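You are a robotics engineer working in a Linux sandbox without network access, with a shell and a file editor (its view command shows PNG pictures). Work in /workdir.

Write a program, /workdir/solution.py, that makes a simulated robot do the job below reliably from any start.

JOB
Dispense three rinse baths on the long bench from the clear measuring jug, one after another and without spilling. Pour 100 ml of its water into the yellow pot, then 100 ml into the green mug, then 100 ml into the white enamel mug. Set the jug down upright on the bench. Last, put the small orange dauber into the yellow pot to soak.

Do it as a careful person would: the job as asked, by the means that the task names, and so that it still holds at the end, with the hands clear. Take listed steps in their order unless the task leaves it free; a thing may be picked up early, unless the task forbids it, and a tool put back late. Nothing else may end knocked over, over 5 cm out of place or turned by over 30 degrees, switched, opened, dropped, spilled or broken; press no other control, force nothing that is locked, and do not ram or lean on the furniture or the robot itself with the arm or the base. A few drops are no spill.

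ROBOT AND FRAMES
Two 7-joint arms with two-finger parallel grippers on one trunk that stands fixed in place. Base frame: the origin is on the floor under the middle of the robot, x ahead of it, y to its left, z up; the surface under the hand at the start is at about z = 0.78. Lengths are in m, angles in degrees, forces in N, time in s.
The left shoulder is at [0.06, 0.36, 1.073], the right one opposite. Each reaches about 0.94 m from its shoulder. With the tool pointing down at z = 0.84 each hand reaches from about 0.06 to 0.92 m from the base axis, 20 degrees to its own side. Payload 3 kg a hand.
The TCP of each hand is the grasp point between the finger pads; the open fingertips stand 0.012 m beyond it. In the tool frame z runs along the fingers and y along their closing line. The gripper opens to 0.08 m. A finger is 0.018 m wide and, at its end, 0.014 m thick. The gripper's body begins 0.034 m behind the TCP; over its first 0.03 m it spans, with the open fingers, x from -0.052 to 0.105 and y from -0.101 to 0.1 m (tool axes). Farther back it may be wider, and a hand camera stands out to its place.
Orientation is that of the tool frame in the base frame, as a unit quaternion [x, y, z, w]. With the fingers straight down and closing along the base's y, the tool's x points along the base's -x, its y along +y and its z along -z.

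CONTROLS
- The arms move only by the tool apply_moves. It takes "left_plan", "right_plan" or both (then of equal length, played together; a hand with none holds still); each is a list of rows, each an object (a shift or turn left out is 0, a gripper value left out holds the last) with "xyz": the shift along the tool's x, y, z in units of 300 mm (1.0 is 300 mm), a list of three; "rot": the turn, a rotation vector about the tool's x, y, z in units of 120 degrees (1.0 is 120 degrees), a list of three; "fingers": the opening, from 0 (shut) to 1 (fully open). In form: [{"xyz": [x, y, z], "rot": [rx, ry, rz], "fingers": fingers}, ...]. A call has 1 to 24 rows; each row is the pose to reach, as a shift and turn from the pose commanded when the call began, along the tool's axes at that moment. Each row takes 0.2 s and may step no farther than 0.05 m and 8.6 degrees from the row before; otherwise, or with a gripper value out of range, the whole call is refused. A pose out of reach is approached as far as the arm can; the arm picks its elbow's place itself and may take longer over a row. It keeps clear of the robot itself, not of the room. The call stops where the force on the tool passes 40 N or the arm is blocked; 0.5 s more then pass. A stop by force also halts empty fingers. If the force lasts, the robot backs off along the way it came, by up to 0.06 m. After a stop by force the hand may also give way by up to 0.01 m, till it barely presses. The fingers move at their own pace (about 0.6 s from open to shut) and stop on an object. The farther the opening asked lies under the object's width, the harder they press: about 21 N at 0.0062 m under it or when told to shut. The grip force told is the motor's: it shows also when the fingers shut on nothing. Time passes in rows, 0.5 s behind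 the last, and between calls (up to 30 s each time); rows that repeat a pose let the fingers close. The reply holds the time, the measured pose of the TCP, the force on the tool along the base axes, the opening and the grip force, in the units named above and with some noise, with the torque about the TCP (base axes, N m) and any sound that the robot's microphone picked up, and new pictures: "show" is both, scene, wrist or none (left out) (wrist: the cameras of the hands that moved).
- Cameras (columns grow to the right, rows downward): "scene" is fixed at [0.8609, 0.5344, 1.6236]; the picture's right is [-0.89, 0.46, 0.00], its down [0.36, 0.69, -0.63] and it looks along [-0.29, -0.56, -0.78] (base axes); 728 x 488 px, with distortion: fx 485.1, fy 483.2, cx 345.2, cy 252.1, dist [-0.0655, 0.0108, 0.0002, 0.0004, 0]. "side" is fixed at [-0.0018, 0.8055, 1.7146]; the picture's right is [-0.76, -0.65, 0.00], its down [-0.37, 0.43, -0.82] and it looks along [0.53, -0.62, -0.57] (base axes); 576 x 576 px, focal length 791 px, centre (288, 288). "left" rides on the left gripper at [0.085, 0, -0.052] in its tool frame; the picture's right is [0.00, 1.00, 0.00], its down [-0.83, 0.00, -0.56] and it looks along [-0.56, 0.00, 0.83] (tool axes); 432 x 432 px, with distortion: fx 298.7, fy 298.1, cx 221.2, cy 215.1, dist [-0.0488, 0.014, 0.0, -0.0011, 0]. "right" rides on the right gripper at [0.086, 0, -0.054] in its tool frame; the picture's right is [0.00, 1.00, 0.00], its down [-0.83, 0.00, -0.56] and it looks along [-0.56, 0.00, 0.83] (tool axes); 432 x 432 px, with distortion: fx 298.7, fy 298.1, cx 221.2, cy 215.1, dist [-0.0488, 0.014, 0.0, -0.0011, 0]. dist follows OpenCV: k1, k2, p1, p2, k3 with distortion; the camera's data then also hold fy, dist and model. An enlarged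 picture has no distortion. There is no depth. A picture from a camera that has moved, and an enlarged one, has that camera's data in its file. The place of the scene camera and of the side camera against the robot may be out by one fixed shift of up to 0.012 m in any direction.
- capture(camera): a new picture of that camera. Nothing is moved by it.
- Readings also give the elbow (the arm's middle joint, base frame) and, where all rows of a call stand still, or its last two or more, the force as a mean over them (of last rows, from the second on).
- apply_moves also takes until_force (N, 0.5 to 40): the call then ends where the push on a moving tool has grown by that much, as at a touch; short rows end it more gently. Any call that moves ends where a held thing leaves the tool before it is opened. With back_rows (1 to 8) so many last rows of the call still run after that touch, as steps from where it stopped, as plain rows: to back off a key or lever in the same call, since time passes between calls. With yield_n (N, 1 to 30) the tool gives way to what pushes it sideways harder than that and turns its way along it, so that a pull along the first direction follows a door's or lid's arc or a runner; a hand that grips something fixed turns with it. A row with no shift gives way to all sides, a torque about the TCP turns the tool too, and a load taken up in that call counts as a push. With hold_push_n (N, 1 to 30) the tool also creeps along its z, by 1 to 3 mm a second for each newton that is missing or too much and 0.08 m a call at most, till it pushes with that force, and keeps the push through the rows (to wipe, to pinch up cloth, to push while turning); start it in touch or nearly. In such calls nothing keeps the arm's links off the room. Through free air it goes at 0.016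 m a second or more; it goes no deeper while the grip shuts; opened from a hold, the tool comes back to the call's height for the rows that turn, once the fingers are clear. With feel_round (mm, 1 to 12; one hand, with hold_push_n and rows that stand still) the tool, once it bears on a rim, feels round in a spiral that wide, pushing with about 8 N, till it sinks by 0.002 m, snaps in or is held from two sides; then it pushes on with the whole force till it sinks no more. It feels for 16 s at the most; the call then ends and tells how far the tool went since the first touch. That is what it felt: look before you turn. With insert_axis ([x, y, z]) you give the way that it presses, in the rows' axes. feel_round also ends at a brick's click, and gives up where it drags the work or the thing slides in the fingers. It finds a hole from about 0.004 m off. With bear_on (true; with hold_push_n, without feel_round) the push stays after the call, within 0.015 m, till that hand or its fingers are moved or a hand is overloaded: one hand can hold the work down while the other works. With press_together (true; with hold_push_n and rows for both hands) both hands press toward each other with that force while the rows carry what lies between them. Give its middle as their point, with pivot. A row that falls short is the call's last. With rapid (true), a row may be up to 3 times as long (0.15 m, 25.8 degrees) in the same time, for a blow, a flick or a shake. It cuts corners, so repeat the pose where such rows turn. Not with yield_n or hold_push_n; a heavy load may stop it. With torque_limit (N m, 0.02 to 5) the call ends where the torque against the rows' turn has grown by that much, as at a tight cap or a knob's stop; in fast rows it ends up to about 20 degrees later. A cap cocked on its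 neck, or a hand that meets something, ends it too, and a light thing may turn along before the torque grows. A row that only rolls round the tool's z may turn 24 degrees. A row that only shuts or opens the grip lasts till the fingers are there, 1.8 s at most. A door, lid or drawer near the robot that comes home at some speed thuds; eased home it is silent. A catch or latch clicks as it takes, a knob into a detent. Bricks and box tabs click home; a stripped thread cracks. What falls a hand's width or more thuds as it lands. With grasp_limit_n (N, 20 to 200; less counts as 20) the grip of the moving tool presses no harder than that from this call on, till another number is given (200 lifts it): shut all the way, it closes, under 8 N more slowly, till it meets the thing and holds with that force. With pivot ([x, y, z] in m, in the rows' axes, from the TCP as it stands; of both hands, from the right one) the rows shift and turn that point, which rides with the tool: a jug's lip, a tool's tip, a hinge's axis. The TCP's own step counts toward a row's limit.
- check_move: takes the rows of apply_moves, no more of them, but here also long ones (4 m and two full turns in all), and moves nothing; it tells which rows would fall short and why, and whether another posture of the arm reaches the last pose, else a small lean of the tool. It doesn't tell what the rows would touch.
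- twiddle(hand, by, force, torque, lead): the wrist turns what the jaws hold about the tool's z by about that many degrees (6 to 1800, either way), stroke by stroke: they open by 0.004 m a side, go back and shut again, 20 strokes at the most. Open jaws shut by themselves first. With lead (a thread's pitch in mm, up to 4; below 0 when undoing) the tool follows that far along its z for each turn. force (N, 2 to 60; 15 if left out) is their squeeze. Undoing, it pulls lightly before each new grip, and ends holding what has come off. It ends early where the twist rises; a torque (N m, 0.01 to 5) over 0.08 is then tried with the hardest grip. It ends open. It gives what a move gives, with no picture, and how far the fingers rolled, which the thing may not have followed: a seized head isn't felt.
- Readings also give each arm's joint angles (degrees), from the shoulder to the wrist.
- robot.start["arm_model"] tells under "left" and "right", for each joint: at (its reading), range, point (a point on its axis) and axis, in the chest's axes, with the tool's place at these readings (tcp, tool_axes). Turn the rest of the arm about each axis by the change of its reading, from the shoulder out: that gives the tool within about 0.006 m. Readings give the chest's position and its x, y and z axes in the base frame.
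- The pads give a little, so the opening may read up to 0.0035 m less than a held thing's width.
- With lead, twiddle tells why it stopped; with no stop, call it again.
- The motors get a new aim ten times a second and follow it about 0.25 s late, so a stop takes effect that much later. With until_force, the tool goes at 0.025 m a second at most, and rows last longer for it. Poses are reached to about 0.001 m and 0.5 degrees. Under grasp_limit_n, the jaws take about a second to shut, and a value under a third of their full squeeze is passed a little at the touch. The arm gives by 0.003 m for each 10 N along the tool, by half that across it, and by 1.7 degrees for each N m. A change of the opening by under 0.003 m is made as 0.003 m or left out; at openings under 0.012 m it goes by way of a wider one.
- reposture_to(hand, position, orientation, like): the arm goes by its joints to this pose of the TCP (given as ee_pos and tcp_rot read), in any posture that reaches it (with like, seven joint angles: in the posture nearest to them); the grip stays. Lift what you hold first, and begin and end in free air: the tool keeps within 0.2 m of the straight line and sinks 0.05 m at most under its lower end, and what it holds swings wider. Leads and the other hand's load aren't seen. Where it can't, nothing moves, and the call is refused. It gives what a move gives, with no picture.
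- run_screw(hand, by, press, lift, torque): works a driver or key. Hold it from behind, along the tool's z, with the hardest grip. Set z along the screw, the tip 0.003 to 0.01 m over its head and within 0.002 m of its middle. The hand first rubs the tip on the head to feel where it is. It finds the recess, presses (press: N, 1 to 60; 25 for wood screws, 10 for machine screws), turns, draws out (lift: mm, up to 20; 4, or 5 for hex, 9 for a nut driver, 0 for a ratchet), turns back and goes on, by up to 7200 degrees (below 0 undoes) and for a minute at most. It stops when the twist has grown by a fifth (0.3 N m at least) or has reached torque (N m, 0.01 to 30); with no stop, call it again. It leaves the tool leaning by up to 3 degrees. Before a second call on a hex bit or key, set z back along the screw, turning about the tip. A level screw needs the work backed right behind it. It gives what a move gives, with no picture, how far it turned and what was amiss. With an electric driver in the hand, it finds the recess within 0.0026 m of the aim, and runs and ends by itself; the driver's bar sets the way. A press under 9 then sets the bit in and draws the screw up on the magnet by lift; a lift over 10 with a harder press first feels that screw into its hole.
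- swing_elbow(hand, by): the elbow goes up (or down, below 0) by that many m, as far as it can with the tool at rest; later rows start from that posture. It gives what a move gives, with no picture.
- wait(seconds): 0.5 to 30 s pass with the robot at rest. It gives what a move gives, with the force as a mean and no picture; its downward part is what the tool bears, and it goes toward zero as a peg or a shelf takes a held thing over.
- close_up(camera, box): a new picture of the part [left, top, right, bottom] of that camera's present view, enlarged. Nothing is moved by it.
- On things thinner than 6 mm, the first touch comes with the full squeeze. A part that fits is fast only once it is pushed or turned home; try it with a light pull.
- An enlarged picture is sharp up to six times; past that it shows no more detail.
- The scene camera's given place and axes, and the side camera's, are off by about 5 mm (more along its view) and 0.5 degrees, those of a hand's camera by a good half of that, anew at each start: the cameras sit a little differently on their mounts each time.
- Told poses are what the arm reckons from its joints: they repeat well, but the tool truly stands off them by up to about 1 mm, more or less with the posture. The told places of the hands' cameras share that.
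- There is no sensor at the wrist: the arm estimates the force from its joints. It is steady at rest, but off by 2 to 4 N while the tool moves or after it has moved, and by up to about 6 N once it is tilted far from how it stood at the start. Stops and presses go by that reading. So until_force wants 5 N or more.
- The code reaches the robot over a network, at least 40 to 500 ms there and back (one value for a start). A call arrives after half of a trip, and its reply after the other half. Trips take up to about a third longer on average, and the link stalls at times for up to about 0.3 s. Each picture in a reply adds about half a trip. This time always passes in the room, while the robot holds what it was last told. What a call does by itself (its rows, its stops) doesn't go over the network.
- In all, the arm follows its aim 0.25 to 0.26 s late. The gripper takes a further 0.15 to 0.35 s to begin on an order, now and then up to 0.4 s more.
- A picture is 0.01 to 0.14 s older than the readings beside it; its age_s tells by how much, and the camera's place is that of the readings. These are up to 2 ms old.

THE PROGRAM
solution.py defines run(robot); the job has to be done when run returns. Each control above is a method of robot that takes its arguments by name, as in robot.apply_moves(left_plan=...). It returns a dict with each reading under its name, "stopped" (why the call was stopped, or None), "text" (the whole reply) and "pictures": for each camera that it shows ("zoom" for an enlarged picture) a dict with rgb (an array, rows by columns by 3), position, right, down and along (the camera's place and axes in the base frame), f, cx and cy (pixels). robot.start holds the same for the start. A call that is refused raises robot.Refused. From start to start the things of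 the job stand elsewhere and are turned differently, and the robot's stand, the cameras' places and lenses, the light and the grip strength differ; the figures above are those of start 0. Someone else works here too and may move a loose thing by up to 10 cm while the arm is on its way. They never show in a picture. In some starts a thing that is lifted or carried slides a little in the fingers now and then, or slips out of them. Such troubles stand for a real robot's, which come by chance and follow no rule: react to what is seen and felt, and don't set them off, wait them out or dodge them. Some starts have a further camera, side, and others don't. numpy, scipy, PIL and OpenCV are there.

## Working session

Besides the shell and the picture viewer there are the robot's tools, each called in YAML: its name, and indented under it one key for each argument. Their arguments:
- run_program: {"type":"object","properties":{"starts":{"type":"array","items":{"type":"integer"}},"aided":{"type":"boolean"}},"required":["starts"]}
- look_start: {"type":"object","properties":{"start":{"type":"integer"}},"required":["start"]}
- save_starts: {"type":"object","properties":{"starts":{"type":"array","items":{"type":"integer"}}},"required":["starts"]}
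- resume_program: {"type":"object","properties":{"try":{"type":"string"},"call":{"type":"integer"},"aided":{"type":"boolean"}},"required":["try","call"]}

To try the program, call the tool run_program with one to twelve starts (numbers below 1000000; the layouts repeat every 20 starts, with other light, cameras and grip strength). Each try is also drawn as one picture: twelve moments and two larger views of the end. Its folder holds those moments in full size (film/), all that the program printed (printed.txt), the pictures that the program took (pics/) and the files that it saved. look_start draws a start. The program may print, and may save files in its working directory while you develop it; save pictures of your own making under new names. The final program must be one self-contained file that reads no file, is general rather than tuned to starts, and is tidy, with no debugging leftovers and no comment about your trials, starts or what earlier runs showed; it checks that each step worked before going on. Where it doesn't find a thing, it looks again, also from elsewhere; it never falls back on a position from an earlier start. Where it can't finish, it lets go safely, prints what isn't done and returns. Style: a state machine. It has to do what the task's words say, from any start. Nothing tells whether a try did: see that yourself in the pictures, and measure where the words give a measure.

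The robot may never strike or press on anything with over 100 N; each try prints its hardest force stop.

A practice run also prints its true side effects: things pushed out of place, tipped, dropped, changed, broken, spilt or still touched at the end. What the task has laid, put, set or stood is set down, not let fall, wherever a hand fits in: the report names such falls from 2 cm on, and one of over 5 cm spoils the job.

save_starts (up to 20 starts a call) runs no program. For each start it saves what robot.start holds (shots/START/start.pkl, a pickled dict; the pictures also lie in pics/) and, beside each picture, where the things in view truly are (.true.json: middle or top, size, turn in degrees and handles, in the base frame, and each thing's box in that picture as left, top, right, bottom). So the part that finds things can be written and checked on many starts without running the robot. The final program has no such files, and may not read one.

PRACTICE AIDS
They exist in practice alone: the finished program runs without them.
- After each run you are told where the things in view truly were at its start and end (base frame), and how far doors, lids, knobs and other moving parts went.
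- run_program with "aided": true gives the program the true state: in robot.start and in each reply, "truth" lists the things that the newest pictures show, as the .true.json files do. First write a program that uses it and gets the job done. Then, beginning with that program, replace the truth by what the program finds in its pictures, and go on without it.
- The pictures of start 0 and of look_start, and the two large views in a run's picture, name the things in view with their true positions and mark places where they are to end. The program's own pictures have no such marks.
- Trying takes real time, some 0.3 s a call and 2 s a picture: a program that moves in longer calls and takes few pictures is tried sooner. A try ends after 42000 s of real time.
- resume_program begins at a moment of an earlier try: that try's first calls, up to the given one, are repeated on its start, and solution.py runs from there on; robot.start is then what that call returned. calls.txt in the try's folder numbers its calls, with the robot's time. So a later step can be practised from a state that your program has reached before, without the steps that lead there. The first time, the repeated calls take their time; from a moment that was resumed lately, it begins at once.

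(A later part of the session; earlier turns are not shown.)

View /workdir/dev/m.png

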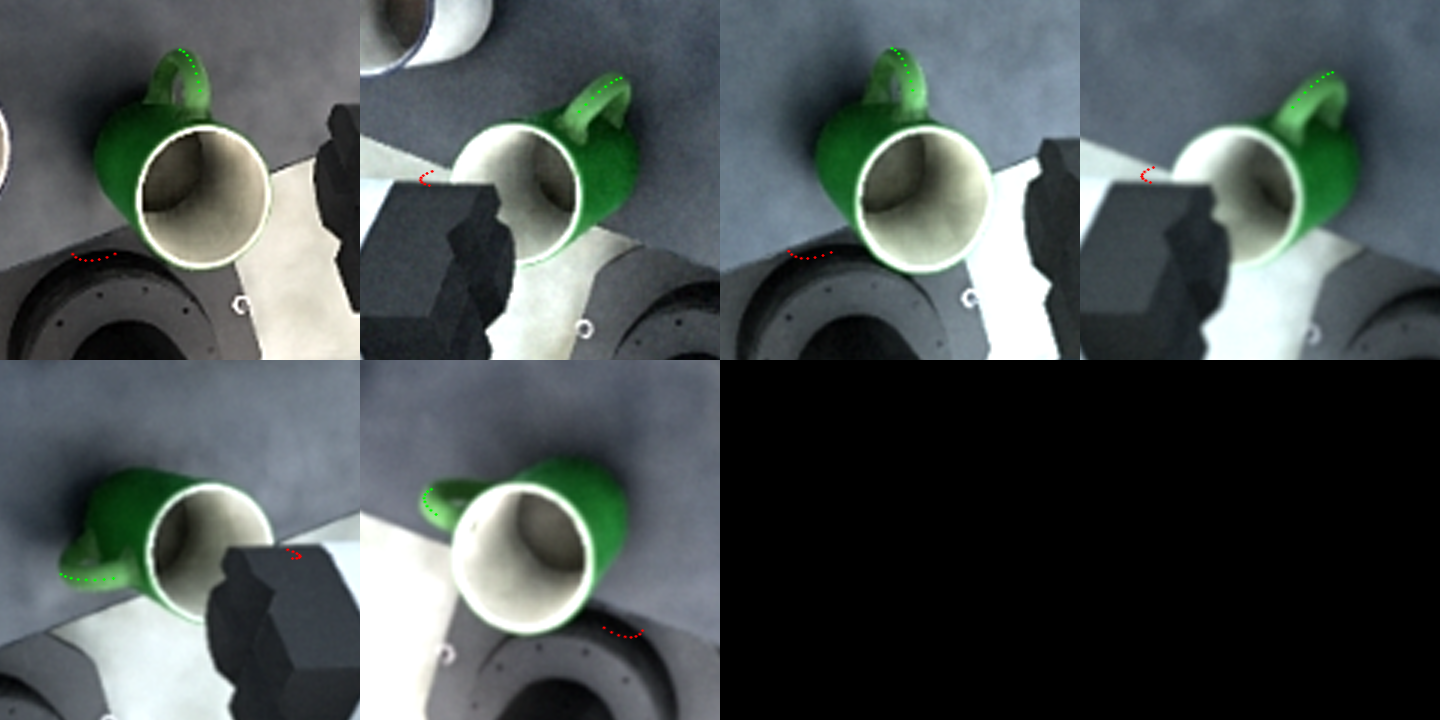

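```bash
cd /workdir; ls; ls src dev runs; cat src/s1_geometry.py src/s2_shapes.py
```

```text
dev
pics
runs
shots
solution.py
src
start0
dev:
build.py
ctlfit.py
data.py
e1.py
e2.py
e3.py
e4.py
e5.py
e6.py
e7.py
fing.py
fing2.py
fingshape.py
fit0.py
fitall.py
fitcups.py
fitjug.py
jugfit.npy
lib0.py
m.png
m2.png
mont.py
ortho.py
rect.py
rect2.py
scene0.png
scene1.png
scene2.png
scene3.png
scene4.png
summ.py
t_bench.py
t_col.py
t_find.py
t_find2.py
t_handle.py
util.py

runs:
002_start0
003_start0
004_start0
005_start0
006_start0
007_start0
008_start12
009_start12
009_start5
010_start12
010_start5
011_start20
011_start21
011_start22
011_start23
011_start24
011_start26
011_start27
011_start28
011_start29
012_start30
012_start31
012_start33
012_start34
012_start35
012_start36
012_start37
012_start38
012_start39

src:
s1_geometry.py
s2_shapes.py
s3_view.py
s4_find.py
s5_arm.py
"""Pour three 100 ml rinse baths from the measuring jug, set the jug down and soak the dauber.

The things are found by fitting their outlines to the camera pictures. The jug is held from above,
across handle and wall. A dose is set by how far the jug is tipped, and checked by its water level.
Lengths are in m, volumes in ml and angles in degrees; poses are 4 x 4 matrices in the base frame.
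"""
import itertools
from dataclasses import dataclass, field

import cv2
import numpy as np
from scipy.ndimage import gaussian_filter1d, maximum_filter
from scipy.spatial.transform import Rotation

BENCH_Z = 0.78
BENCH_DEPTH = 0.60
SIDES = {'left': 1, 'right': -1}
UP = np.array([0.0, 0.0, 1.0])


class Failure(Exception):
    """The job cannot go on."""


# ---------------------------------------------------------------- geometry

def shift(x=0.0, y=0.0, z=0.0):
    pose = np.eye(4)
    pose[:3, 3] = x, y, z
    return pose


def turn(x=0.0, y=0.0, z=0.0):
    """The turn by a rotation vector."""
    pose = np.eye(4)
    pose[:3, :3] = Rotation.from_rotvec([x, y, z], degrees=True).as_matrix()
    return pose


def nudge(six):
    """A shift (the first three numbers) and a turn (the last three) as one pose."""
    return shift(*six[:3]) @ turn(*six[3:6])


def framed(origin, x, y, z):
    pose = shift(*origin)
    pose[:3, :3] = Rotation.from_matrix(np.stack([x, y, z], 1)).as_matrix()
    return pose


def inverse(pose):
    return np.linalg.inv(pose)


def carried(pose, points):
    """Points given in the frame of a pose (or of a stack of poses), in the outer frame."""
    return points @ np.swapaxes(pose[..., :3, :3], -1, -2) + pose[..., None, :3, 3]


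def rotation_vector(pose):
    return Rotation.from_matrix(pose[..., :3, :3]).as_rotvec(degrees=True)


def heading(pose):
    """The compass direction of a pose's x axis."""
    return np.degrees(np.arctan2(pose[..., 1, 0], pose[..., 0, 0]))


def tilt(pose):
    """The angle between a pose's z axis and the vertical."""
    return np.degrees(np.arccos(np.clip(pose[..., 2, 2], -1, 1)))


def wrapped(angle):
    return (angle + 180) % 360 - 180


def unit(vector):
    return vector / np.linalg.norm(vector, axis=-1, keepdims=True)


def ring(radius, height, angles):
    """Points round the z axis; the arguments broadcast."""
    angles = np.radians(angles)
    return np.stack(np.broadcast_arrays(radius * np.cos(angles), radius * np.sin(angles), height), -1).reshape(-1, 3)


def lattice(xs, ys, zs):
    return np.array(list(itertools.product(xs, ys, zs)), float)


def standing(x, y, yaw=0.0, height=0.0):
    """The pose of an upright thing, that high over the bench."""
    return shift(x, y, BENCH_Z + height) @ turn(z=yaw)


FINGERS_DOWN = turn(y=180)
from s1_geometry import *  # BUILD-DROP


# ---------------------------------------------------------------- the things and the hand

@dataclass(frozen=True)
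class Cup:
    name: str
    height: float
    rim: float          # outer radius at the top
    mouth: float        # inner radius at the top
    foot: float         # outer radius at the bench
    seam: tuple         # radius and height of the line round the top where its shade changes
    handle: float       # how far the handle stands out from the axis


POT = Cup('yellow pot', 0.100, 0.0380, 0.0350, 0.0334, (0.0365, 0.1000), 0.0)
MUG = Cup('green mug', 0.095, 0.0399, 0.0365, 0.0380, (0.0384, 0.0944), 0.080)
ENAMEL = Cup('enamel mug', 0.080, 0.0450, 0.0400, 0.0408, (0.0416, 0.0765), 0.076)
CUPS = (POT, MUG, ENAMEL)
JUG, DAUBER = 'jug', 'dauber'

# The jug's frame lies in the middle of its bottom, with x toward the spout.
JUG_HEIGHT, JUG_FLOOR, JUG_RIM = 0.1446, 0.0044, 0.0587
SPOUT_OUT, SPOUT_WIDTH, SPOUT_FOOT = 0.0116, 12.3, 0.115
HANDLE_BAR = np.linspace([-0.0938, 0, 0.04], [-0.096, 0, 0.112], 12)
HANDLE_TOP = np.linspace([-0.064, 0, 0.1342], [-0.082, 0, 0.1345], 8)
LIP = np.array([JUG_RIM + SPOUT_OUT, 0.0, JUG_HEIGHT])


def jug_outer(height):
    return 0.04995 + 0.0663 * height


def jug_inner(height):
    return 0.0481 + 0.0637 * height


def spout(height, angles):
    """How far the spout bulges from the wall."""
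    rise = np.clip((height - SPOUT_FOOT) / (JUG_HEIGHT - SPOUT_FOOT), 0, 1)
    return SPOUT_OUT * rise * np.exp(-0.5 * (wrapped(angles) / SPOUT_WIDTH) ** 2)


def jug_hull():
    """Points on the outside of the jug, closest along the side that it pours from."""
    def wall(heights, angles):
        return ring(jug_outer(heights[:, None]) + spout(heights[:, None], angles), heights[:, None], angles)
    return np.vstack([wall(np.linspace(0, JUG_HEIGHT, 5), np.arange(20, 341, 20)),
                      wall(np.linspace(0, JUG_HEIGHT, 19), np.zeros(1)),
                      lattice([-0.101], [-0.01, 0.01], [0.022, 0.08, 0.135])])


JUG_HULL = jug_hull()
JUG_SLICES = np.linspace(JUG_FLOOR, JUG_HEIGHT, 1403)


def volume_below(level):
    """The water in the upright jug when it stands that high."""
    low, high = jug_inner(JUG_FLOOR), jug_inner(level)
    return 1e6 * np.pi * (level - JUG_FLOOR) * (low * low + low * high + high * high) / 3


def level_of(volume):
    return np.interp(volume, volume_below(JUG_SLICES), JUG_SLICES)


def brim_tilt(volume):
    """How far the jug is tipped when that much water just reaches its lip."""
    tilts = np.arange(88, 5, -0.5)
    radii = jug_inner(JUG_SLICES)
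    shore = LIP[0] + (JUG_SLICES - LIP[2]) / np.tan(np.radians(tilts))[:, None]
    wet = np.arccos(np.clip(shore / radii, -1, 1))
    volumes = 1e6 * (radii ** 2 * (wet - np.sin(wet) * np.cos(wet))).mean(1) * (JUG_HEIGHT - JUG_FLOOR)
    return np.interp(volume, volumes + 1e-6 * (90 - tilts), tilts)


# The dauber's frame lies in the middle of its foot; the profile gives radius and height.
DAUBER_PROFILE = np.array([[0.0105, 0.0], [0.0115, 0.007], [0.009, 0.018], [0.0105, 0.046], [0.0075, 0.053]])
DAUBER_HULL = ring(DAUBER_PROFILE[:, :1], DAUBER_PROFILE[:, 1:], np.arange(0, 360, 30))

MAX_OPENING = 0.08


def hand_hull(opening=MAX_OPENING):
    """Points on the outside of the fingers, the palm and what is mounted on it, in the tool frame."""
    depths = np.arange(0.012, -0.033, -0.002)
    backs = opening / 2 + np.interp(-depths, [0.005, 0.02], [0.0132, 0.024])
    fingers = [[x, sign * y, z] for y, z in zip(backs, depths) for sign in (1, -1) for x in (-0.009, 0.009)]
    across = np.linspace(-0.1, 0.1, 11)
    return np.vstack([fingers, lattice([-0.015, 0.015], across, [-0.033]),
                      lattice([-0.03, 0.03], across, [-0.045, -0.09]),
                      lattice([-0.055], [-0.02, 0.02], [-0.042, -0.083]),
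                      lattice([0.073, 0.112], [-0.025, 0.025], [-0.042, -0.085])])


HAND_HULL = hand_hull()


# ---------------------------------------------------------------- what must not be touched

class Room:
    """The furniture as boxes, and the things that stand on the bench as upright cylinders."""

    def __init__(self, bench_edge):
        self.edge = bench_edge
        self.middle = bench_edge + 0.2
        self.things = {}
        wall = bench_edge + BENCH_DEPTH
        self.boxes = np.array([
            [[wall - 0.04, -2, 0], [3, 2, 3]],                        # the wall with its ducts
            [[wall - 0.14, -2, 1.2], [3, 2, 3]],                      # the screen on the wall
            [[bench_edge + 0.17, 0.44, 0], [3, 2, 1.02]],             # the case on the left
            [[bench_edge + 0.26, 0.46, 0], [3, 2, 3]],                # the screen on that case
            [[bench_edge, -2, 0], [3, -0.31, BENCH_Z + 0.04]],        # the tray on the right
            [[-1, -2, 0], [0.18, 2, 1.0]]])                           # the robot's own mount

    def cylinders(self, without=()):
        """x, y, radius and top of each."""
        rows = []
        for thing, pose in self.things.items():
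            if thing in without:
                continue
            if thing == JUG:
                parts = [(0, 0, 0.06, JUG_HEIGHT), (0.055, 0, 0.017, JUG_HEIGHT), (-0.083, 0, 0.021, JUG_HEIGHT)]
            elif thing == DAUBER:
                parts = [(0, z, 0.013, 0.012 + 0.042 * pose[2, 2] + pose[2, 3] - BENCH_Z) for z in (0.01, 0.043)]
            else:
                parts = [(0, 0, thing.rim, thing.height)]
                parts += [(x, 0, 0.012, thing.height - 0.004) for x in np.arange(thing.handle - 0.012, 0.04, -0.015)]
            rows += [(*(pose @ [x, 0, z, 1])[:2], radius, BENCH_Z + top) for x, z, radius, top in parts]
        return rows

    def gap(self, points, without=()):
        """How far each point stays from the furniture and the things (the bench top aside)."""
        x, y, z = np.moveaxis(points.astype(np.float32), -1, 0)
        gap = np.full(x.shape, np.inf, np.float32)
        for low, high in self.boxes.tolist():
            outside = [np.maximum(a - value, value - b) for value, a, b in zip((x, y, z), low, high)]
            gap = np.minimum(gap, np.maximum(np.maximum(outside[0], outside[1]), outside[2]))
        for cx, cy, radius, top in self.cylinders(without):
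            gap = np.minimum(gap, np.maximum(np.hypot(x - cx, y - cy) - radius, z - top))
        return gap

    def lift(self, points, margin):
        """How far each set of points has to rise to clear the bench and the things by the margin."""
        x, y, z = np.moveaxis(points, -1, 0)
        floor = np.full(z.shape, BENCH_Z + 0.01)
        for cx, cy, radius, top in self.cylinders():
            floor = np.where(np.hypot(x - cx, y - cy) < radius + margin, np.maximum(floor, top), floor)
        return (floor + margin - z).max(-1)
```

```bash
cd /workdir; cat src/s3_view.py src/s4_find.py
```

```text
from s1_geometry import *  # BUILD-DROP


# ---------------------------------------------------------------- pictures

COLOURS = {     # the range of hues, the least saturation and the least brightness
    'yellow': (34, 68, 0.55, 14), 'green': (85, 165, 0.33, 14), 'orange': (4, 28, 0.45, 60)}


class View:
    """A picture and the camera that took it; `mount` corrects the camera's told pose."""

    def __init__(self, picture, mount=np.eye(4), camera=None):
        self.rgb, self.camera = picture['rgb'], camera
        self.told = framed(picture['position'], picture['right'], picture['down'], picture['along'])
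        self.pose = self.told @ mount
        self.focal = np.array([picture['f'], picture.get('fy', picture['f'])])
        self.centre = np.array([picture['cx'], picture['cy']])
        self.distortion = np.zeros(5) if picture.get('dist') is None else picture['dist']
        self.size = np.array(self.rgb.shape[1::-1])
        self.tone = cv2.GaussianBlur(np.log(self.rgb.astype(np.float32) + 25), (0, 0), 0.7)

    @property
    def eye(self):
        return self.pose[:3, 3]

    def pixels(self, points):
        local = (points - self.eye) @ self.pose[:3, :3]
        flat = np.clip(local[..., :2] / np.maximum(local[..., 2:], 1e-3), -1.5, 1.5)
        x, y = flat[..., 0], flat[..., 1]
        k1, k2, p1, p2, k3 = self.distortion
        r2 = x * x + y * y
        radial = 1 + r2 * (k1 + r2 * (k2 + r2 * k3))
        bent = np.stack([x * radial + 2 * p1 * x * y + p2 * (r2 + 2 * x * x),
                         y * radial + 2 * p2 * x * y + p1 * (r2 + 2 * y * y)], -1)
        return bent * self.focal + self.centre

    def shows(self, pixels):
        return ((pixels > 2) & (pixels < self.size - 3)).all(-1)

    def scale(self, point):
        """Pixels for each metre at that point."""
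        return self.focal[0] / max((point - self.eye) @ self.pose[:3, 2], 0.02)

    def spot(self, pixel, height):
        """The point that high over the bench which is seen at a pixel."""
        aim = np.asarray(pixel, float)
        for _ in range(4):
            ray = self.pose[:3, :3] @ [*(aim - self.centre) / self.focal, 1]
            aim = aim + pixel - self.pixels(self.eye + ray)
        return self.eye + ray * (BENCH_Z + height - self.eye[2]) / min(ray[2], -1e-3)

    def coloured(self, name):
        """1 for each pixel that has that colour, else 0."""
        blurred = cv2.GaussianBlur(self.rgb.astype(np.float32), (0, 0), 0.7)
        hue, saturation, value = cv2.split(cv2.cvtColor(blurred, cv2.COLOR_RGB2HSV))
        if name == 'pale':
            return ((saturation < 0.3) & (value > 60)).astype(np.float32)
        low, high, rich, bright = COLOURS[name]
        return ((hue > low) & (hue < high) & (saturation > rich) & (value > bright)).astype(np.float32)

    def plan(self, image, xs, ys, height):
        """An image of this view laid on a level plane (rows along x), and where that is in view."""
        pixels = self.pixels(np.stack(np.broadcast_arrays(xs[:, None], ys, BENCH_Z + height), -1))
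        return sampled(image, pixels), self.shows(pixels)


def sampled(image, pixels):
    pixels = pixels.astype(np.float32)
    return cv2.remap(image, pixels[..., 0], pixels[..., 1], cv2.INTER_LINEAR, borderMode=cv2.BORDER_REPLICATE)


def edge_offsets(view, points, ridge, width):
    """Look across a curve for an edge (or a thin bright ridge) within about that width.

    Gives the curve's normals in the picture, how far along them the edge lies, how sure that is,
    and the width, all in pixels.
    """
    pixels = view.pixels(points)
    along = np.gradient(pixels, axis=0)
    along /= np.linalg.norm(along, axis=1, keepdims=True) + 1e-9
    normals = along[:, ::-1] * [-1, 1]
    scale = view.scale(points.mean(0))
    spread = max(width * scale, 0.8)
    offsets = np.arange(-int(3 * spread + 6), int(3 * spread + 6) + 0.1, 0.5)
    across = pixels[:, None] + normals[:, None] * offsets[:, None]
    profile = sum(sampled(view.tone, across + k * along[:, None]) for k in (-2, 0, 2)) / 3
    if ridge:
        blur = 2 * max(0.0008 * scale, 0.8)
        strength = np.maximum(-gaussian_filter1d(profile.mean(2), blur, axis=1, order=2) * blur ** 2, 0) ** 2
    else:
        strength = ((gaussian_filter1d(profile, 1.5, axis=1, order=1) * 1.5) ** 2).sum(2)
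    weights = strength / (strength.max(1, keepdims=True) + 0.02 ** 2) * np.exp(-0.5 * (offsets / spread) ** 2)
    found = (weights * offsets).sum(1) / (weights.sum(1) + 1e-9)
    return normals, found, weights.max(1) * view.shows(pixels), spread


def fit_edges(views, model, guess, doubt, widths):
    """Fit the numbers of a model to the edges in the views, within ever narrower widths.

    `model(numbers, view)` lists curves as (points, is a ridge); `doubt` tells how far each number may
    be off the guess. Gives the numbers and, for each view, how well each curve lies on an edge (0 to 1).
    """
    guess, doubt = np.asarray(guess, float), np.asarray(doubt, float)
    numbers = guess.copy()
    for width in widths:
        normal, pull, support = np.diag(doubt ** -2), (guess - numbers) / doubt ** 2, []
        for view in views:
            curves = model(numbers, view)
            varied = [model(numbers + change, view) for change in np.diag(doubt * 1e-3)]
            support.append([])
            for k, (points, ridge) in enumerate(curves):
                normals, found, sure, spread = edge_offsets(view, points, ridge, width)
                moves = view.pixels(np.stack([other[k][0] for other in varied])) - view.pixels(points)
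                slopes = (moves * normals).sum(2) / (doubt * 1e-3)[:, None]
                normal += slopes * sure @ slopes.T / spread ** 2
                pull += slopes @ (sure * found) / spread ** 2
                support[-1].append(sure.sum() / max(view.shows(view.pixels(points)).sum(), 5))
        numbers = numbers + np.linalg.solve(normal, pull)
    return numbers, np.array(support)


def calibrate(picture, tool):
    """The error in a hand camera's mount, from where it sees the edges of the open fingers."""
    view, steps = View(picture), np.linspace(0, 1, 10)
    edges = [lattice([0.0104], [sign * 0.0485], 0.012 * steps - 0.0039) for sign in (1, -1)]
    edges += [lattice(0.014 * steps - 0.0054, [sign * 0.0475], [-0.0059]) for sign in (1, -1)]
    points = np.vstack(edges)
    outward = np.sign(points) * [0, 0.0012, 0]
    shifts = lattice(np.arange(-9, 10), np.arange(-9, 10), np.arange(-13.5, 14, 1.5)) / 1000
    outside, inside = (sampled(view.tone.mean(2), view.pixels(
        carried(tool, points + side * outward) - (shifts @ view.told[:3, :3].T)[:, None])) for side in (1, -1))
    rough = shifts[np.clip(outside - inside, -1, 0.7).mean(1).argmax()]

    def model(six, _):
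        return [(carried(view.told @ inverse(view.told @ nudge(six)) @ tool, edge), False) for edge in edges]

    six, _ = fit_edges([view], model, [*rough, 0, 0, 0], [0.003] * 3 + [0.005, 0.005, 0.17],
                       [0.0007, 0.0005, 0.0003, 0.0003, 0.0002])
    return nudge(six)


def find_bench(views):
    """The x of the bench's near edge: the bench is a dark band between the floor and the wall."""
    xs, ys = np.arange(0.1, 1.3, 0.004), np.arange(-0.3, 0.4, 0.01)
    depth = round(BENCH_DEPTH / 0.004)
    score = 0
    for view in views:
        tone, shown = view.plan(view.tone.mean(2), xs, ys, 0.0)
        rise = np.clip(np.roll(tone, -3, 0) - np.roll(tone, 3, 0), -0.6, 0.6)
        rise = (rise * (np.roll(shown, -3, 0) & np.roll(shown, 3, 0))).mean(1)
        score = score + rise[depth:] - rise[:-depth]
    return xs[np.argmax(gaussian_filter1d(score, 2))]
from s2_shapes import *  # BUILD-DROP
from s3_view import *  # BUILD-DROP


# ---------------------------------------------------------------- outlines

def cone_sides(eye, foot, slope, heights):
    """The two straight outlines of a cone round the z axis, as seen from the eye."""
    facing = np.degrees(np.arctan2(eye[1], eye[0]))
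    aside = np.degrees(np.arccos(np.clip((foot + slope * eye[2]) / np.hypot(eye[0], eye[1]), -1, 1)))
    return [ring(foot + slope * heights, heights, facing + sign * aside) for sign in (1, -1)]


def strap_sides(eye, line, thickness, width):
    """The two outlines of a straight, flat strap in the x-z plane, as seen from the eye."""
    normal = np.cross(unit(line[-1] - line[0]), [0, 1, 0])
    sight = line - eye
    thick, wide = thickness * sight[:, 1:2], -width * (sight @ normal)[:, None]
    offset = (thickness * thick * normal + width * wide * [0, 1, 0]) / np.hypot(thick, wide)
    return [line + offset, line - offset]


def shoreline(pose, level):
    """Where level water meets the jug's wall, in the jug's frame."""
    angles, heights = np.arange(0, 360, 4), level
    for _ in range(3):
        points = ring(jug_inner(heights), heights, angles)
        heights = level - points[:, :2] @ pose[2, :2] / pose[2, 2]
    return points


def outline(thing, pose, view, level=None):
    """The curves by which a cup or the jug is fitted; the jug's water line comes last."""
    eye = carried(inverse(pose), view.eye[None])[0]
    angles = np.arange(-180, 180, 4)
    if thing == JUG:
        facing = np.degrees(np.arctan2(eye[1], eye[0]))
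        ridges = [ring(JUG_RIM + spout(JUG_HEIGHT, angles), JUG_HEIGHT, angles)]
        edges = [ring(jug_inner(JUG_FLOOR), JUG_FLOOR, facing + np.arange(-75, 76, 4))]
        edges += cone_sides(eye, jug_outer(0), jug_outer(1) - jug_outer(0), np.linspace(0.03, 0.11, 14))
        edges += strap_sides(eye, HANDLE_BAR, 0.0037, 0.0105) + strap_sides(eye, HANDLE_TOP, 0.0054, 0.0105)
        edges += [] if level is None else [shoreline(pose, level)]
    else:
        ridges, edges = [], [ring(*thing.seam, angles[::2])]
        wall = min(thing.rim, thing.seam[0] + 0.0015) if thing != ENAMEL else thing.foot
        edges += cone_sides(eye, thing.foot, (wall - thing.foot) / thing.height, np.linspace(0.015, 0.065, 8))
    return [(carried(pose, c), True) for c in ridges] + [(carried(pose, c), False) for c in edges]


def fit_standing(views, thing, pose):
    """A standing cup's or the jug's pose, fitted from near by, and how well its rim shows at best."""
    def placed(numbers):
        return pose @ shift(*numbers[:2]) @ turn(z=numbers[2])

    numbers, support = fit_edges(views, lambda numbers, view: outline(thing, placed(numbers), view), np.zeros(3),
                                 [0.01, 0.01, 5 if thing == JUG else 1e-3], [0.003, 0.002, 0.0015, 0.001, 0.001, 0.001])
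    return placed(numbers), support[:, 0].max()


def fit_swivels(views, things):
    """How each hand camera is turned on its mount, from seeing the same things from several places."""
    cameras, things = list(SIDES), {thing: pose for thing, pose in things.items() if thing != DAUBER}
    pivot = shift(0, 0.035, 0.09)       # the fingertips, which calibration has already put right

    def swivel(numbers, camera):
        return pivot @ turn(*numbers[3 * cameras.index(camera):][:3]) @ inverse(pivot)

    def model(numbers, view):
        seen = view.pose @ inverse(view.pose @ swivel(numbers, view.camera))
        return [curve for (thing, pose), (x, y) in zip(things.items(), numbers[6:].reshape(-1, 2))
                for curve in outline(thing, seen @ shift(x, y) @ pose, view)[:1 if thing == JUG else 3]]

    doubt = [0.4, 0.4, 0.15] * 2 + [0.004] * 2 * len(things)
    numbers, _ = fit_edges(views, model, np.zeros(len(doubt)), doubt, [0.005, 0.004, 0.003, 0.002, 0.002] + [0.001] * 4)
    return {camera: swivel(numbers, camera) for camera in cameras}


def level_evidence(views, pose, levels):
    """For each level, how clearly the views show a water line there."""
    lines = np.stack([carried(pose, shoreline(pose, level)) for level in levels])
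    evidence = 0
    for view in views:
        pixels = view.pixels(lines)
        normals = unit(np.gradient(pixels, axis=1))[..., ::-1] * [-1, 1]
        across, along = (np.linalg.norm(sampled(view.tone, pixels + step) - sampled(view.tone, pixels - step), axis=2) ** 2
                         for step in (normals, normals[..., ::-1] * [-1, 1]))
        shown = view.shows(pixels)
        evidence = evidence + (shown * (across - along) / (across + along + 0.08 ** 2)).sum(1) / (shown.sum(1) + 10)
    return evidence / len(views)


def find_level(views, pose, expected=None):
    levels = np.arange(JUG_FLOOR + 0.002, 0.1, 0.0003)
    evidence = level_evidence(views, pose, levels)
    if expected is not None:
        evidence = evidence * np.exp(-0.5 * ((levels - expected) / 0.012) ** 2)
    else:
        evidence = evidence * (levels > 0.02)
    return levels[evidence.argmax()]


def fit_held(views, pose, level=None):
    """The held jug's pose, its level if one is given to start from, and how well jug and water line show."""
    pivot = shift(-0.06, 0, 0.117)

    def placed(numbers):
        return pose @ pivot @ nudge(numbers) @ inverse(pivot)

    def model(numbers, view):
        return outline(JUG, placed(numbers), view, None if level is None else level + numbers[6])

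    widths = [0.001, 0.0007, 0.0005, 0.0004, 0.0004] if level else [0.003, 0.003, 0.002, 0.0015, 0.001, 0.0007, 0.0005]
    numbers, support = fit_edges(views, model, np.zeros(7), [0.002, 0.004, 0.004, 4, 3, 2, 0.002], widths)
    support = support.max(0)
    return placed(numbers), level and level + numbers[6], np.sort(support[:8])[1:].mean(), support[-1]


# ---------------------------------------------------------------- finding the things

GRID = 0.0015


def annulus(inner, outer):
    """An averaging kernel on the search grid, and the doubled direction of each of its cells."""
    x, y = np.meshgrid(*[np.arange(-int(outer / GRID) - 1, int(outer / GRID) + 2) * GRID] * 2, indexing='ij')
    radius = np.hypot(x, y)
    kernel = np.clip(np.minimum(radius - inner, outer - radius) / GRID + 0.5, 0, 1)
    return (kernel / kernel.sum()).astype(np.float32), (2 * np.arctan2(y, x)).astype(np.float32)


def rim_scores(view, thing, xs, ys):
    """For each place on the grid, how much the view looks like the rim of that cup or of the jug there."""
    radius, height = (JUG_RIM, JUG_HEIGHT) if thing == JUG else thing.seam
    tone, shown = view.plan(view.tone, xs, ys, height)
    dx, dy = np.gradient(tone, axis=(0, 1))
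    power = (dx * dx + dy * dy).sum(2) + (0.03 if thing == JUG else 0.07) ** 2
    kernel, doubled = annulus(radius - 0.0025, radius + 0.0025)
    score = (cv2.filter2D((dx * dx - dy * dy).sum(2) / power * shown, -1, kernel * np.cos(doubled))
             + cv2.filter2D(2 * (dx * dy).sum(2) / power * shown, -1, kernel * np.sin(doubled)))

    def share(colour, inner, outer):
        return cv2.filter2D(view.plan(view.coloured(colour), xs, ys, height)[0] * shown, -1, annulus(inner, outer)[0])

    if thing == POT:
        return score * share('yellow', 0, 0.034)
    if thing == MUG:
        return score * share('pale', 0.02, 0.034) * np.minimum(share('green', 0.04, 0.05) / 0.15, 1)
    if thing == ENAMEL:
        return score * share('pale', 0.025, 0.04) * np.maximum(1 - 1.5 * share('green', 0.04, 0.047), 0)
    return score


def find_rim(views, thing, room, near=None):
    """The likeliest place of a cup or the jug, on the whole bench or near a pose, with each view's score."""
    low, high = np.array([room.edge + 0.01, -0.38]), np.array([room.edge + BENCH_DEPTH - 0.06, 0.4])
    if near is not None:
        low, high = near[:2, 3] - 0.012, near[:2, 3] + 0.012
    border = 45
    xs, ys = (np.arange(a - border * GRID, b + border * GRID, GRID) for a, b in zip(low, high))
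    scores = np.maximum([rim_scores(view, thing, xs, ys) for view in views], 0)
    nearby = maximum_filter(scores, (1, 5, 5))[:, border:-border, border:-border]
    total = nearby.sum(0) + 0.2 * scores.sum(0)[border:-border, border:-border]
    xs, ys = xs[border:-border], ys[border:-border]
    for other, pose in room.things.items():
        if other not in (thing, DAUBER):
            total[np.hypot(xs[:, None] - pose[0, 3], ys - pose[1, 3]) < 0.06] = 0
    i, j = np.unravel_index(total.argmax(), total.shape)
    return xs[i], ys[j], nearby[:, i, j]


def find_yaw(views, thing, x, y):
    """How a mug or the jug is turned: its handle shows as a bar that differs from both its sides."""
    if thing == JUG:
        line, aside = lattice(np.linspace(-0.066, -0.09, 8), [0], [0.135]), 0.016
    else:
        angles = np.radians(np.linspace(70, 0, 8))
        line = np.stack([0.047 + (thing.handle - 0.051) * np.cos(angles), 0 * angles,
                         0.052 + (thing.height - 0.06) * np.sin(angles)], 1)
        aside = 0.012
    yaws = np.arange(0, 360, 2)
    poses = np.stack([standing(x, y, yaw) for yaw in yaws])
    score = 0
    for view in views:
        middle, left, right = (sampled(view.tone, view.pixels(carried(poses, line + [0, offset, 0])))
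                               for offset in (0, aside, -aside))
        contrast = np.minimum(np.linalg.norm(middle - left, axis=2), np.linalg.norm(middle - right, axis=2))
        contrast = np.maximum(contrast - 0.5 * np.linalg.norm(left - right, axis=2), 0)
        score = score + (contrast / (contrast + 0.3) * view.shows(view.pixels(carried(poses, line)))).mean(1)
        if thing == JUG:        # the spout lies opposite
            angles = np.arange(-16, 17, 4)
            tip, inside, outside = (sampled(view.tone.mean(2), view.pixels(carried(poses, ring(
                JUG_RIM + spout(JUG_HEIGHT, angles) + offset, JUG_HEIGHT, angles)))) for offset in (0, -0.004, 0.004))
            score = score + 2 * np.clip(tip - (inside + outside) / 2, -0.15, 0.15).mean(1)
    return yaws[gaussian_filter1d(score, 1.5, mode='wrap').argmax()]


def overlap(view, orange, pose):
    """How well the dauber in that pose covers the orange around it (0 to 1), and the middle of its image."""
    pixels = view.pixels(carried(pose, np.maximum(DAUBER_HULL, [-1, -1, 0.005])))
    drawn = np.zeros(orange.shape, np.uint8)
    cv2.fillConvexPoly(drawn, cv2.convexHull((16 * pixels).astype(np.int32)), 1, shift=4)
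    if not drawn.any():
        return 0.0, pixels.mean(0)
    reach = 2 * int(0.02 * view.scale(pose[:3, 3])) + 1
    either = np.maximum(drawn, orange * cv2.dilate(drawn, np.ones((reach, reach), np.uint8)))
    return (drawn * orange).sum() / either.sum(), np.argwhere(drawn).mean(0)[::-1]


def find_dauber(views, room):
    """The dauber's likeliest pose on the bench, standing or lying, with each view's score."""
    oranges = [view.coloured('orange') for view in views]
    best, best_scores = None, np.zeros(len(views))
    for view, orange in zip(views, oranges):
        count, labels, stats, middles = cv2.connectedComponentsWithStats(orange.astype(np.uint8))
        for blob in range(1, count):
            place = view.spot(middles[blob], 0.02)
            area = stats[blob, cv2.CC_STAT_AREA] / view.scale(place) ** 2
            if not (1.5e-4 < area < 2e-3 and 0 < place[0] - room.edge < BENCH_DEPTH and abs(place[1]) < 0.39):
                continue
            length = np.linalg.eigh(np.cov(np.argwhere(labels == blob).T))[1][::-1, 1]
            length = view.spot(middles[blob] + length, 0.02) - place
            lying = standing(*place[:2], np.degrees(np.arctan2(length[1], length[0])), 0.0105) @ turn(y=90) @ shift(z=-0.029)
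            for pose, height in ((standing(*place[:2]), 0.029), (lying, 0.0105)):
                for _ in range(2):
                    pose = shift(*view.spot(middles[blob], height) - view.spot(overlap(view, orange, pose)[1], height)) @ pose
                scores = np.array([overlap(*pair, pose)[0] for pair in zip(views, oranges)])
                if scores.sum() + scores.max() > best_scores.sum() + best_scores.max():
                    best, best_scores = pose, scores
    return best, best_scores
```

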